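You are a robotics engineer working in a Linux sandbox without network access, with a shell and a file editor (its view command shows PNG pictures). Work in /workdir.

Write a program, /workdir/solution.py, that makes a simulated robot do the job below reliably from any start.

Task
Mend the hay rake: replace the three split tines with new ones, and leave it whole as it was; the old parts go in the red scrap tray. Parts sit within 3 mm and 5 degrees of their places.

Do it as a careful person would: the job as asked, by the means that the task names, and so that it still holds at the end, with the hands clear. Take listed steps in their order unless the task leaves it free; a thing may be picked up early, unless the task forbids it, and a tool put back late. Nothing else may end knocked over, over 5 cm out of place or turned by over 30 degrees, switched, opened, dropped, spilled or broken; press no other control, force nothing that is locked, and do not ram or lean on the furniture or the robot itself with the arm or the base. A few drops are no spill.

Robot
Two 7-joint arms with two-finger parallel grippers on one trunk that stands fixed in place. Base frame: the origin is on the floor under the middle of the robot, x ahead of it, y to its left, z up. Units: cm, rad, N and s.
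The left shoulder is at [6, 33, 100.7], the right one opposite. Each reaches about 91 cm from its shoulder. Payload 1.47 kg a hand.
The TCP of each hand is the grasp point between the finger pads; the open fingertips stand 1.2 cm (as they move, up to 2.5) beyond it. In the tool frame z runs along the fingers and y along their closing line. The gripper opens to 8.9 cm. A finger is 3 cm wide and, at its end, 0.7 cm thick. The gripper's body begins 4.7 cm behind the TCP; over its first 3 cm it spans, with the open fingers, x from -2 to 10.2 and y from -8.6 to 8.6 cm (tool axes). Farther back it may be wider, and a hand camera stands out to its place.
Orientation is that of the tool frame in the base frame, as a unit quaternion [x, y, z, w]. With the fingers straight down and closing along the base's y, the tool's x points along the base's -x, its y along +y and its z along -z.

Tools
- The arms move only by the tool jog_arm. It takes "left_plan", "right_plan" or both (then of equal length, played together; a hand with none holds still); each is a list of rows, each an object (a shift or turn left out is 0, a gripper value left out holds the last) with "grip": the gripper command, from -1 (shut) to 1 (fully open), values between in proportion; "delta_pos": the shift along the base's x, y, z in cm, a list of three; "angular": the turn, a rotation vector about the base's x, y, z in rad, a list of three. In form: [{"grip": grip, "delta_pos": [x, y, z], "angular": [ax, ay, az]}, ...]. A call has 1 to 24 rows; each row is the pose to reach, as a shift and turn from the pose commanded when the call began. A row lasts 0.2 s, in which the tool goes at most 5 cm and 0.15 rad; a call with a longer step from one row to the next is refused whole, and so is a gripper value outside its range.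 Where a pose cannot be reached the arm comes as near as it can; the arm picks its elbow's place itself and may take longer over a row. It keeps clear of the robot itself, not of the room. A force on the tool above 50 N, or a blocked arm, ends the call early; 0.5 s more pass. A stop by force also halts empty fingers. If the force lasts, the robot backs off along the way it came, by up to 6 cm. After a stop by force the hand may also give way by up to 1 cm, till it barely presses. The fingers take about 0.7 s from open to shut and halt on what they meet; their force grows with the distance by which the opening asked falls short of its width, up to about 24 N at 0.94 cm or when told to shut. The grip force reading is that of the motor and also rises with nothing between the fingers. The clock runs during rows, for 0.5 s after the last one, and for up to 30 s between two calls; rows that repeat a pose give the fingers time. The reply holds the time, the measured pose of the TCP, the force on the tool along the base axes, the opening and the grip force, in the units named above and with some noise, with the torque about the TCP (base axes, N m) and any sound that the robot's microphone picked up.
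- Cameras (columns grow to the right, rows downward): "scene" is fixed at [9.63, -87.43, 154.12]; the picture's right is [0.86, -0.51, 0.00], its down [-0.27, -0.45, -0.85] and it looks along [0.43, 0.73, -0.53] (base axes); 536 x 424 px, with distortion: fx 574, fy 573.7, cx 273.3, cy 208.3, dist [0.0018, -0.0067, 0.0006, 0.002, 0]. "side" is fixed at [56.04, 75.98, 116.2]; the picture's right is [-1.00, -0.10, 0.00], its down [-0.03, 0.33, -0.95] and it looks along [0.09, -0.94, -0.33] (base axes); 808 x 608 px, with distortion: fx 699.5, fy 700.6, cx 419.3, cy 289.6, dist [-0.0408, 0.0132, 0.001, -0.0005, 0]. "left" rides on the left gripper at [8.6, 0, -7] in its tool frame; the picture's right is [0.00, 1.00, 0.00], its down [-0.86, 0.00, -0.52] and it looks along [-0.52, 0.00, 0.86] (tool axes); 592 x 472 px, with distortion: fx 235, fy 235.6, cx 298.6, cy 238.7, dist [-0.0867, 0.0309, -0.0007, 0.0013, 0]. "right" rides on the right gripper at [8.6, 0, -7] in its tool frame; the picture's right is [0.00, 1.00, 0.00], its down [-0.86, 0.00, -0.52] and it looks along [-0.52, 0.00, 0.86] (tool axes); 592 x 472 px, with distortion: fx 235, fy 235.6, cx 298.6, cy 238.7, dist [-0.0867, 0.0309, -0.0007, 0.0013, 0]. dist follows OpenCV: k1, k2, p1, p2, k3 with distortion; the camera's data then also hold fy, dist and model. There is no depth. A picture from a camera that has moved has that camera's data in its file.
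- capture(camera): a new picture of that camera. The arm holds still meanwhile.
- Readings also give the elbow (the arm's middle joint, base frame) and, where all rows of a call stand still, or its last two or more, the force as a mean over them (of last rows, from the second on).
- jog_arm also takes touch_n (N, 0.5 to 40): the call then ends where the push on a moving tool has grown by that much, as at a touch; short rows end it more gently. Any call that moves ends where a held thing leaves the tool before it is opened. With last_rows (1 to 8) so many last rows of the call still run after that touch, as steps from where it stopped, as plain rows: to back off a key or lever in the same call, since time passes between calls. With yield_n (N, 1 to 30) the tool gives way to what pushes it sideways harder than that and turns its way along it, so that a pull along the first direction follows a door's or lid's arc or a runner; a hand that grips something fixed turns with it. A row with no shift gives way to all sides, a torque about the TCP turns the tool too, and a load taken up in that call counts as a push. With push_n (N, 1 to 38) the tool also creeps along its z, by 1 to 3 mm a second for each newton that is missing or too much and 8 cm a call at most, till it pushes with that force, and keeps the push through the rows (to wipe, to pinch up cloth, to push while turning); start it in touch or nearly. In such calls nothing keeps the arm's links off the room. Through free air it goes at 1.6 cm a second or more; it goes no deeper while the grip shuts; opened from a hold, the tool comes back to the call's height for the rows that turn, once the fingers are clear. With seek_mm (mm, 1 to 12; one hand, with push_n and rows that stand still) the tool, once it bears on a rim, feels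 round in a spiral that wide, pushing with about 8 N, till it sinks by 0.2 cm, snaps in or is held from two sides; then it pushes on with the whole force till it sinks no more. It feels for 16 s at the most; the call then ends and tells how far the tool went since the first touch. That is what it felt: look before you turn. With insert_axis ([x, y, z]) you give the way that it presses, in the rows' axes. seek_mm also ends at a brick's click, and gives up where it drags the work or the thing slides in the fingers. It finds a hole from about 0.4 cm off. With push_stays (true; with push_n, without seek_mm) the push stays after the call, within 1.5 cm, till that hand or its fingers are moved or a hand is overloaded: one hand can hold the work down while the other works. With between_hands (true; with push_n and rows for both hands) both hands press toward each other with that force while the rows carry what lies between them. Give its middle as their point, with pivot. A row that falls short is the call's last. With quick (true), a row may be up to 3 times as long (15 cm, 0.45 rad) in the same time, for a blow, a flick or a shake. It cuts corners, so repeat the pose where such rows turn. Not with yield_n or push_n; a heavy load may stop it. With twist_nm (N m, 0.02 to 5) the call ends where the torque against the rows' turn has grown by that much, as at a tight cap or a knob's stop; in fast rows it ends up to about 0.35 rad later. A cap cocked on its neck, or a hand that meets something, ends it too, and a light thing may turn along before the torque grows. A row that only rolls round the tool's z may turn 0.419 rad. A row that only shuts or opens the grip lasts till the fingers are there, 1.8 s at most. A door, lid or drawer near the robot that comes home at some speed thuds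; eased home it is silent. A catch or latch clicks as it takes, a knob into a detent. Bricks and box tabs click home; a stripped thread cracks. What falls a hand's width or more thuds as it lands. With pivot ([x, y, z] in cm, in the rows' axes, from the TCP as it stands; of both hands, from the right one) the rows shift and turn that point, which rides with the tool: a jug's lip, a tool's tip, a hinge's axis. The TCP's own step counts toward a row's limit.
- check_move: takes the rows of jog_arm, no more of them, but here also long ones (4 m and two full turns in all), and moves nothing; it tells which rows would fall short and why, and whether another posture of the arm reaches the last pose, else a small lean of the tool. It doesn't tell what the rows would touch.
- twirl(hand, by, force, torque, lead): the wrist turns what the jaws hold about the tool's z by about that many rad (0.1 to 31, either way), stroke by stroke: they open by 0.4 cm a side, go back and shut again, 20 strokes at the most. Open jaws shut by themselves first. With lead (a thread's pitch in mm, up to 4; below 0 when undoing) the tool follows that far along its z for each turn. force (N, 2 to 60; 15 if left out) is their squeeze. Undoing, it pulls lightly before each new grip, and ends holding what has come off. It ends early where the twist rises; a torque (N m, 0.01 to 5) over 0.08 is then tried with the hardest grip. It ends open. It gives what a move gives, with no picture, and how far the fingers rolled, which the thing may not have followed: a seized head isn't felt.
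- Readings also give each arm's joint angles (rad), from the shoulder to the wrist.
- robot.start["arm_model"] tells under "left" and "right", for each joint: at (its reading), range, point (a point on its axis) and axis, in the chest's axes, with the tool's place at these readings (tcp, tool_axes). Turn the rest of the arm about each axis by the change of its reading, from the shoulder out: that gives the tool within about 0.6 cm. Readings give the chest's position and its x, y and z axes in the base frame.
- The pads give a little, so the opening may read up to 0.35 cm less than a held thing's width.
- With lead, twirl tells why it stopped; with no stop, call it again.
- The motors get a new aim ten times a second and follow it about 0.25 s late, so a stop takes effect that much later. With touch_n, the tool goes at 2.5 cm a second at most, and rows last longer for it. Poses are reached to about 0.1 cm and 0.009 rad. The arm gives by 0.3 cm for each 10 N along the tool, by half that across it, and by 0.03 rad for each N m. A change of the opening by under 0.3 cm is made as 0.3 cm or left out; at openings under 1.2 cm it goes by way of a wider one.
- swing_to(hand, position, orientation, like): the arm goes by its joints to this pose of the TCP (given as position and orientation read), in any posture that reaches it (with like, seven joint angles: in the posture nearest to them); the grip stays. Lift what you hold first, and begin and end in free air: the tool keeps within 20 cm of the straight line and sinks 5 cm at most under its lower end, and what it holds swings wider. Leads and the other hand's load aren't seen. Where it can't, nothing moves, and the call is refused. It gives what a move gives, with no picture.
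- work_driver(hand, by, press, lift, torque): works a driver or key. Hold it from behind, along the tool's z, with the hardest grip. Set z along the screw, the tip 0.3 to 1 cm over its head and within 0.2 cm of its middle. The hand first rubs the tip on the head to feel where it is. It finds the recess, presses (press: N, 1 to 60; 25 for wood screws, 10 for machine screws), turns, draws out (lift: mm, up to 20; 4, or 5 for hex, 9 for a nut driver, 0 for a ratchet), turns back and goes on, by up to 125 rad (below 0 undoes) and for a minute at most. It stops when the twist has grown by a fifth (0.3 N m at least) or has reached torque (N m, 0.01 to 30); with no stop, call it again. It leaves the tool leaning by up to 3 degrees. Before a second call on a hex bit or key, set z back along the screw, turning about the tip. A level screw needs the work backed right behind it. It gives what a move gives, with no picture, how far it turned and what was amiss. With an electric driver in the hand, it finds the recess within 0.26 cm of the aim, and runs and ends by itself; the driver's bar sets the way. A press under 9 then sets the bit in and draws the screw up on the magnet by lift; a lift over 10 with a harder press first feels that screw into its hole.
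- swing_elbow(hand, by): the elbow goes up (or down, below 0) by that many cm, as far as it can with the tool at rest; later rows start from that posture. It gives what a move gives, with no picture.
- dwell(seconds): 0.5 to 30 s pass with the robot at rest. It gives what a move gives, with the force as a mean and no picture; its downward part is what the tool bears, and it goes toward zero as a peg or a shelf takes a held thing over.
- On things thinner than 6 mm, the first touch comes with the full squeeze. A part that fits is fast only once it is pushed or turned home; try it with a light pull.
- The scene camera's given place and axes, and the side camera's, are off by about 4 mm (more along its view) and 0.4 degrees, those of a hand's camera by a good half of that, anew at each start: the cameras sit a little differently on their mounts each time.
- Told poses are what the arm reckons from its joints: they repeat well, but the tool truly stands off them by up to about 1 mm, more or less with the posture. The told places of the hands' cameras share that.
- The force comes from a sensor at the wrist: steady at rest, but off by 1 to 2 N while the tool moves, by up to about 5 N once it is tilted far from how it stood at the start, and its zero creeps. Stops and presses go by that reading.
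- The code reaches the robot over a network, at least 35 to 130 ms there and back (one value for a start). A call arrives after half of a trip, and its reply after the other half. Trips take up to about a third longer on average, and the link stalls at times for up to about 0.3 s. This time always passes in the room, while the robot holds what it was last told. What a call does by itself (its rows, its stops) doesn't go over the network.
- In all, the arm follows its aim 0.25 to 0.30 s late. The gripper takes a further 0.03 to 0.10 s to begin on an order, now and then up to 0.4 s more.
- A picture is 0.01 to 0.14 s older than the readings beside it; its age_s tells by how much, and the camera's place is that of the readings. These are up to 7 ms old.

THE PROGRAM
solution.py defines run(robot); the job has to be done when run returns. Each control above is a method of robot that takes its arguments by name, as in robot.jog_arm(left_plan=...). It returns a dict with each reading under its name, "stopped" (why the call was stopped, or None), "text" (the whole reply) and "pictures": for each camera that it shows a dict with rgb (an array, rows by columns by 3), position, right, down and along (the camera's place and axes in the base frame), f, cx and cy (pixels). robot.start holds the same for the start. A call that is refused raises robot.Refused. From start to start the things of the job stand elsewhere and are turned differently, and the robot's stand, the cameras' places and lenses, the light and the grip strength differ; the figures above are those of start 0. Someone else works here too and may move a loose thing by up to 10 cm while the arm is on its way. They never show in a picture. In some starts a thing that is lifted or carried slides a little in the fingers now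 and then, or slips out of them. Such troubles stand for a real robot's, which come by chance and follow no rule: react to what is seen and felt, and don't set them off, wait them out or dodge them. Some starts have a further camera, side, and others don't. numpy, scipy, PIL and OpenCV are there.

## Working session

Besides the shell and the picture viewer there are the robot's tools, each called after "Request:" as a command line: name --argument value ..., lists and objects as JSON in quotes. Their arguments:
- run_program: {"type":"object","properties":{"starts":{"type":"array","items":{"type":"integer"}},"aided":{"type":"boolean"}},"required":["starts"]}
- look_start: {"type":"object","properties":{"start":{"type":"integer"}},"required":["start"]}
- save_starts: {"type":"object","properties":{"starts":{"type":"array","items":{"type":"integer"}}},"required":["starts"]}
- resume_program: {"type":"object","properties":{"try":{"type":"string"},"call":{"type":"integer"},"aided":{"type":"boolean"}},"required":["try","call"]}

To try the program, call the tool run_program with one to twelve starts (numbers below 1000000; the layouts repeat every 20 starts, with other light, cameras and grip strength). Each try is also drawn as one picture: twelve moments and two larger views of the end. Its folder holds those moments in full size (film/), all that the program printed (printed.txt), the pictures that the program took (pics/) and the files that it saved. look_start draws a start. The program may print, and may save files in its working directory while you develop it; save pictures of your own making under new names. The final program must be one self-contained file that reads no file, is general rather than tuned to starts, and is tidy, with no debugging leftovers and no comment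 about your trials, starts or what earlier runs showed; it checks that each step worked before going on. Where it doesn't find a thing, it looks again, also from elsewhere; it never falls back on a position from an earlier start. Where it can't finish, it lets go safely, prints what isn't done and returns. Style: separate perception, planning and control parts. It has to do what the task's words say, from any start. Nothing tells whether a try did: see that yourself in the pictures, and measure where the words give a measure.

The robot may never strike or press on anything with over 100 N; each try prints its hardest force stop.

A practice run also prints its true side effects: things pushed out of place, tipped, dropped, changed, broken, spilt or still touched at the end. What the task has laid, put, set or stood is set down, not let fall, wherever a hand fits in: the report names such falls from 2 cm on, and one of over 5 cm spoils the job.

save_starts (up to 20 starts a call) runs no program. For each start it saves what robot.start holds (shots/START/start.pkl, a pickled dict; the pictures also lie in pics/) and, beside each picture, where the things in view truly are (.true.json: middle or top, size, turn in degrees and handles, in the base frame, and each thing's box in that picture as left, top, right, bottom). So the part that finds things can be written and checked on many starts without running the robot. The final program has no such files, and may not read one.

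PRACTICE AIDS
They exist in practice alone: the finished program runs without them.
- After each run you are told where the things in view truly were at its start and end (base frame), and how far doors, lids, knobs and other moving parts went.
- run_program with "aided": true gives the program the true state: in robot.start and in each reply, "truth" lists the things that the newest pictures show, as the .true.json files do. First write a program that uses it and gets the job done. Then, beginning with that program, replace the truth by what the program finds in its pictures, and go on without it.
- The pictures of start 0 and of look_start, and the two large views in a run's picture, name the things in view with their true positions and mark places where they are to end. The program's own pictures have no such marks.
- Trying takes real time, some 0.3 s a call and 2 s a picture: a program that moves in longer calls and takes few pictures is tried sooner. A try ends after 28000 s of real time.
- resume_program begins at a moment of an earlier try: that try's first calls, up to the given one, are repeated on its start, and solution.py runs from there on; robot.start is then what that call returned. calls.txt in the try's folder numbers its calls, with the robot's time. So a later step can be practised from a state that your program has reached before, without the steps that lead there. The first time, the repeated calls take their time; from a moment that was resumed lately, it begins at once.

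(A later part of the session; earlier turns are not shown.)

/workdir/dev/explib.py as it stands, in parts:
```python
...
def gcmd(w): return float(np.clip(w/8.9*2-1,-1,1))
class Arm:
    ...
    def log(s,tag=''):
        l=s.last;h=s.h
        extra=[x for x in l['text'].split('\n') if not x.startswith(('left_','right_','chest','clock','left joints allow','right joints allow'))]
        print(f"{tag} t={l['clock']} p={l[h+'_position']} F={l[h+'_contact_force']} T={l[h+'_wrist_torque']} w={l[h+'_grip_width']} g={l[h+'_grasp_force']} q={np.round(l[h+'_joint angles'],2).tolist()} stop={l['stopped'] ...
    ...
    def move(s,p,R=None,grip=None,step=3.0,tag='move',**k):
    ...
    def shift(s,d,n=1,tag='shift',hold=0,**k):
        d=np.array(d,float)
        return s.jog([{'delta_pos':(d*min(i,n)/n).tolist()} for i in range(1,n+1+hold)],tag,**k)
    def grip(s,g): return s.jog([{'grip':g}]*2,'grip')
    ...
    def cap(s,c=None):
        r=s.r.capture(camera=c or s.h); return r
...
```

View /workdir/view/m.png

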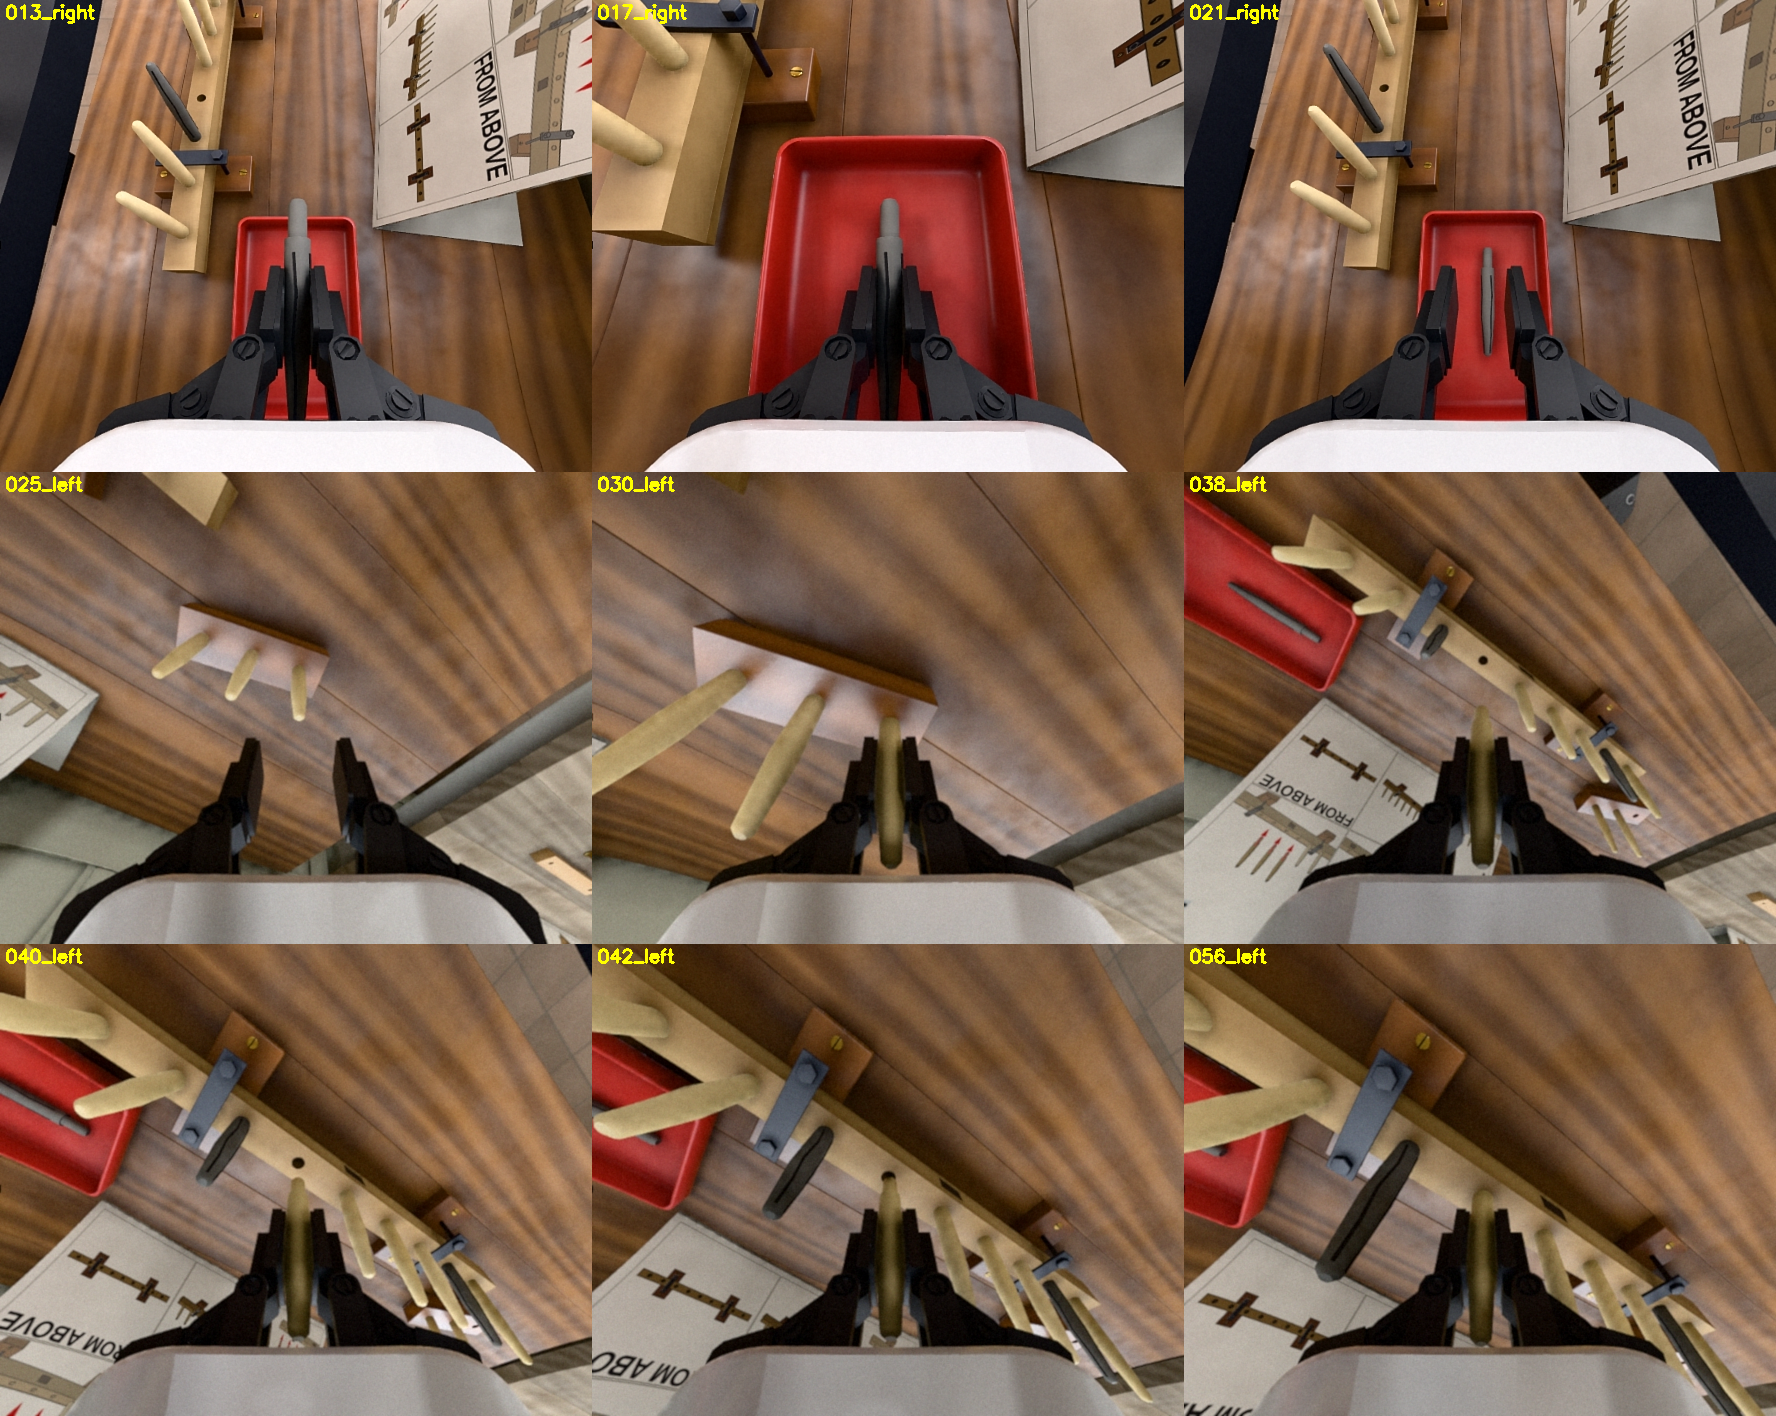

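```bash
cd /workdir; tail -8 runs/003_start4/calls.txt | cut -c1-200; cd dev; cat > e3.py <<'E'
def run(robot):
    B=Arm(robot,'left'); B.log('start')
    R=B.R
    B.move([44.6,-3.2,92.0],R,grip=-1); B.grip(-1)
    B.shift([0,0,-2.5],15,touch_n=4); B.cap()
    for i in range(14):
        B.shift([0,0,-0.15],1,hold=2)
        if B.last['left_contact_force'][2]>40 or 'heard' in B.last['text']: break
    B.shift([0,0,0],1,hold=2)
    B.shift([0,0,3],3); B.cap()
    # friction test: pull the new tine again
    B.grip(gcmd(3)); B.move([44.6,-3.2,84.6],R); B.grip(-1)
    for i in range(12):
        B.shift([0,0,0.15],1,hold=2)
        if 'heard' in B.last['text']: break
    B.cap()
E
cat explib.py e3.py > ../solution.py
```

```text
43 60.4 s jog_arm
44 61.6 s jog_arm
45 62.8 s jog_arm
46 64.0 s jog_arm
47 64.1 s capture
48 65.8 s jog_arm
49 67.4 s jog_arm
50 67.5 s capture
```

Request:
resume_program --try "003_start4" --call 49 --aided true

```text
start 4: the program ran to its end; ended at 105 s after 32 calls; force stops 0; side effects: rake tine is still touched; picture: runs/004_start4/film.png
truly, at the start (base frame, cm): ash tine middle [45.9, 24.7, 82.5], turned -93.0 degrees; ash tine middle [53.8, 40.9, 80.3], turned -75.0 degrees; ash tine middle [45.4, 13.5, 82.5], turned -93.0 degrees; ash tine middle [45.1, 8.0, 82.5], turned -93.0 degrees; ash tine middle [44.8, 2.4, 82.5], turned -93.0 degrees; ash tine middle [55.1, 36.1, 80.3], turned -75.0 degrees; ash tine middle [56.4, 31.3, 80.3], turned -75.0 degrees; ash tine middle [44.1, -14.4, 82.5], turned -93.0 degrees; ash tine middle [43.8, -20.0, 82.5], turned -93.0 degrees; split tine middle [45.6, 19.1, 82.5], turned -93.0 degrees; split tine middle [44.6, -3.2, 82.5], turned -93.0 degrees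; split tine middle [44.3, -8.8, 82.5], turned -93.0 degrees; red scrap tray top [54.9, -28.1, 74.4], turned -93.0 degrees; red scrap tray middle [54.9, -28.1, 75.5], turned -93.0 degrees; tine block middle [55.1, 36.1, 75.5], turned -75.0 degrees; hay rake leaflet middle [77.5, -0.1, 87.3], turned -100.0 degrees
truly, at the end (base frame, cm): ash tine middle [45.9, 24.7, 82.5], turned -93.0 degrees; ash tine middle [44.6, -3.2, 82.5], turned -71.0 degrees; ash tine middle [45.4, 13.5, 82.5], turned -93.0 degrees; ash tine middle [45.1, 8.0, 82.5], turned -93.0 degrees; ash tine middle [44.8, 2.4, 82.5], turned -93.0 degrees; ash tine middle [55.1, 36.1, 80.3], turned -75.0 degrees; ash tine middle [56.4, 31.3, 80.3], turned -75.0 degrees; ash tine middle [44.1, -14.4, 82.5], turned -93.0 degrees; ash tine middle [43.8, -20.0, 82.5], turned -93.0 degrees; split tine middle [45.6, 19.1, 82.5], turned -93.0 degrees; split tine middle [55.3, -27.3, 75.1], turned 177.0 degrees; split tine middle [44.3, -8.8, 82.5], turned -93.0 degrees; red scrap tray top [54.9, -28.1, 74.4], turned -93.0 degrees; red scrap tray middle [54.9, -28.1, 75.5], turned -93.0 degrees; hay rake leaflet middle [77.5, -0.1, 87.3], turned -100.0 degrees; tine block middle [55.1, 36.1, 75.5], turned -75.0 degrees
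g=21.8 q=[1.49, 0.37, -0.83, 1.89, 0.32, 1.0, -2.0] stop=None []
shift t=85.7 p=[44.65, -3.22, 92.2] F=[0.2, 0.3, 0.3] T=[-0.04, 0.01, 0.01] w=0.0 g=22.5 q=[1.5, 0.34, -0.83, 1.87, 0.28, 1.06, -1.97] stop=None []
grip t=87.2 p=[44.66, -3.22, 92.21] F=[0.1, 0.2, 0.2] T=[-0.03, 0.0, 0.01] w=3.0 g=0.0 q=[1.5, 0.34, -0.83, 1.87, 0.28, 1.06, -1.98] stop=None []
move t=88.4 p=[44.59, -3.18, 84.63] F=[0.0, 0.2, 0.6] T=[-0.02, 0.0, 0.0] w=3.0 g=0.1 q=[1.46, 0.46, -0.77, 1.95, 0.41, 0.89, -2.06] stop=None []
grip t=89.8 p=[44.61, -3.17, 84.56] F=[0.4, -0.3, 0.5] T=[-0.05, 0.02, 0.01] w=1.35 g=27.5 q=[1.45, 0.46, -0.77, 1.95, 0.41, 0.89, -2.06] stop=None []
shift t=91.0 p=[44.61, -3.17, 84.56] F=[1.1, -0.8, -4.7] T=[-0.07, -0.01, 0.02] w=1.35 g=28.4 q=[1.45, 0.46, -0.77, 1.95, 0.41, 0.89, -2.06] stop=None []
shift t=92.2 p=[44.61, -3.17, 84.56] F=[1.0, -0.7, -8.1] T=[-0.08, -0.03, 0.01] w=1.35 g=27.9 q=[1.45, 0.46, -0.77, 1.95, 0.41, 0.89, -2.06] stop=None []
shift t=93.5 p=[44.6, -3.17, 84.56] F=[2.3, -1.8, -12.5] T=[-0.1, -0.05, -0.01] w=1.35 g=27.8 q=[1.45, 0.46, -0.77, 1.96, 0.41, 0.89, -2.06] stop=None []
shift t=94.7 p=[44.6, -3.17, 84.56] F=[3.2, -2.5, -14.6] T=[-0.11, -0.07, 0.0] w=1.35 g=27.7 q=[1.45, 0.46, -0.77, 1.96, 0.4, 0.89, -2.06] stop=None []
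shift t=95.9 p=[44.58, -3.18, 84.66] F=[4.2, -3.4, -16.8] T=[-0.11, -0.09, -0.01] w=1.35 g=28.0 q=[1.45, 0.46, -0.77, 1.96, 0.4, 0.89, -2.05] stop=None []
shift t=97.1 p=[44.58, -3.2, 84.71] F=[4.1, -3.5, -16.5] T=[-0.1, -0.09, -0.02] w=1.35 g=27.6 q=[1.46, 0.45, -0.77, 1.95, 0.4, 0.89, -2.05] stop=None []
shift t=98.3 p=[44.56, -3.18, 84.96] F=[3.6, -3.4, -16.1] T=[-0.1, -0.1, 0.01] w=1.35 g=27.8 q=[1.46, 0.45, -0.77, 1.95, 0.4, 0.9, -2.05] stop=None []
shift t=99.5 p=[44.57, -3.21, 85.12] F=[3.5, -3.2, -15.6] T=[-0.11, -0.08, 0.0] w=1.35 g=27.8 q=[1.46, 0.45, -0.77, 1.95, 0.39, 0.9, -2.05] stop=None []
shift t=100.8 p=[44.56, -3.21, 85.29] F=[3.0, -3.1, -14.8] T=[-0.08, -0.08, 0.0] w=1.35 g=28.0 q=[1.46, 0.44, -0.78, 1.95, 0.39, 0.9, -2.05] stop=None []
shift t=102.0 p=[44.56, -3.21, 85.5] F=[2.8, -2.7, -14.2] T=[-0.1, -0.04, -0.01] w=1.35 g=27.6 q=[1.46, 0.44, -0.78, 1.95, 0.39, 0.91, -2.04] stop=None []
shift t=103.2 p=[44.56, -3.22, 85.64] F=[2.5, -2.7, -13.5] T=[-0.06, -0.04, 0.0] w=1.35 g=28.0 q=[1.46, 0.44, -0.78, 1.95, 0.38, 0.91, -2.04] stop=None []
shift t=104.5 p=[44.54, -3.2, 86.26] F=[2.1, -3.6, -13.2] T=[-0.06, -0.04, 0.0] w=1.35 g=28.0 q=[1.46, 0.43, -0.78, 1.94, 0.37, 0.92, -2.03] stop=None []
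```

```bash
cd /workdir; d=$(ls -d runs/* | tail -1); echo $d; sed 's/q=\[[^]]*\]//' $d/printed.txt | cut -c1-170 | head -16
```

```text
runs/004_start4
start t=67.4 p=[44.5, -3.17, 93.49] F=[-0.1, 0.0, 0.0] T=[0.0, -0.01, 0.01] w=2.97 g=0.1  stop=None []
move t=68.2 p=[44.63, -3.15, 91.99] F=[0.2, 0.2, 0.6] T=[-0.02, 0.03, 0.0] w=0.0 g=22.8  stop=None []
grip t=69.2 p=[44.62, -3.15, 92.02] F=[0.1, 0.2, 0.6] T=[-0.02, 0.02, 0.01] w=0.0 g=22.1  stop=None []
shift t=72.1 p=[44.66, -3.16, 90.55] F=[0.0, 0.1, 0.5] T=[-0.02, 0.0, 0.01] w=0.0 g=21.8  stop=stopped in row 11 (left hand): the force on the tool changed by as much as 
shift t=73.4 p=[44.66, -3.17, 90.54] F=[-0.1, 0.2, 2.7] T=[-0.03, -0.01, 0.01] w=0.0 g=22.0  stop=None []
shift t=74.8 p=[44.74, -3.24, 90.51] F=[-0.2, 0.3, 5.8] T=[-0.04, -0.01, 0.01] w=0.0 g=21.9  stop=None []
shift t=76.0 p=[44.77, -3.24, 90.5] F=[-0.1, 0.4, 7.3] T=[-0.05, 0.0, 0.01] w=0.0 g=21.3  stop=None []
shift t=77.2 p=[44.77, -3.35, 90.51] F=[-0.1, 0.3, 10.2] T=[-0.03, 0.01, 0.01] w=0.0 g=22.3  stop=None []
shift t=78.4 p=[44.82, -3.36, 90.5] F=[-0.2, 0.3, 11.9] T=[-0.05, -0.01, 0.01] w=0.0 g=22.0  stop=None []
shift t=79.6 p=[44.83, -3.34, 90.5] F=[0.0, 0.2, 13.1] T=[-0.05, 0.01, 0.01] w=0.0 g=21.6  stop=None []
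shift t=80.8 p=[44.95, -3.39, 90.43] F=[0.1, 0.0, 16.0] T=[-0.05, 0.0, 0.0] w=0.0 g=21.9  stop=None []
shift t=82.0 p=[44.92, -3.44, 90.44] F=[0.0, 0.1, 17.5] T=[-0.07, 0.03, 0.0] w=0.0 g=22.4  stop=None []
shift t=83.2 p=[44.92, -3.38, 90.37] F=[-1.7, 1.9, 19.4] T=[0.0, 0.11, 0.0] w=0.0 g=22.1  stop=None ['heard: snap']
shift t=84.5 p=[44.92, -3.38, 90.37] F=[-1.8, 1.9, 19.4] T=[0.0, 0.08, 0.01] w=0.0 g=21.8  stop=None []
shift t=85.7 p=[44.65, -3.22, 92.2] F=[0.2, 0.3, 0.3] T=[-0.04, 0.01, 0.01] w=0.0 g=22.5  stop=None []
grip t=87.2 p=[44.66, -3.22, 92.21] F=[0.1, 0.2, 0.2] T=[-0.03, 0.0, 0.01] w=3.0 g=0.0  stop=None []
```

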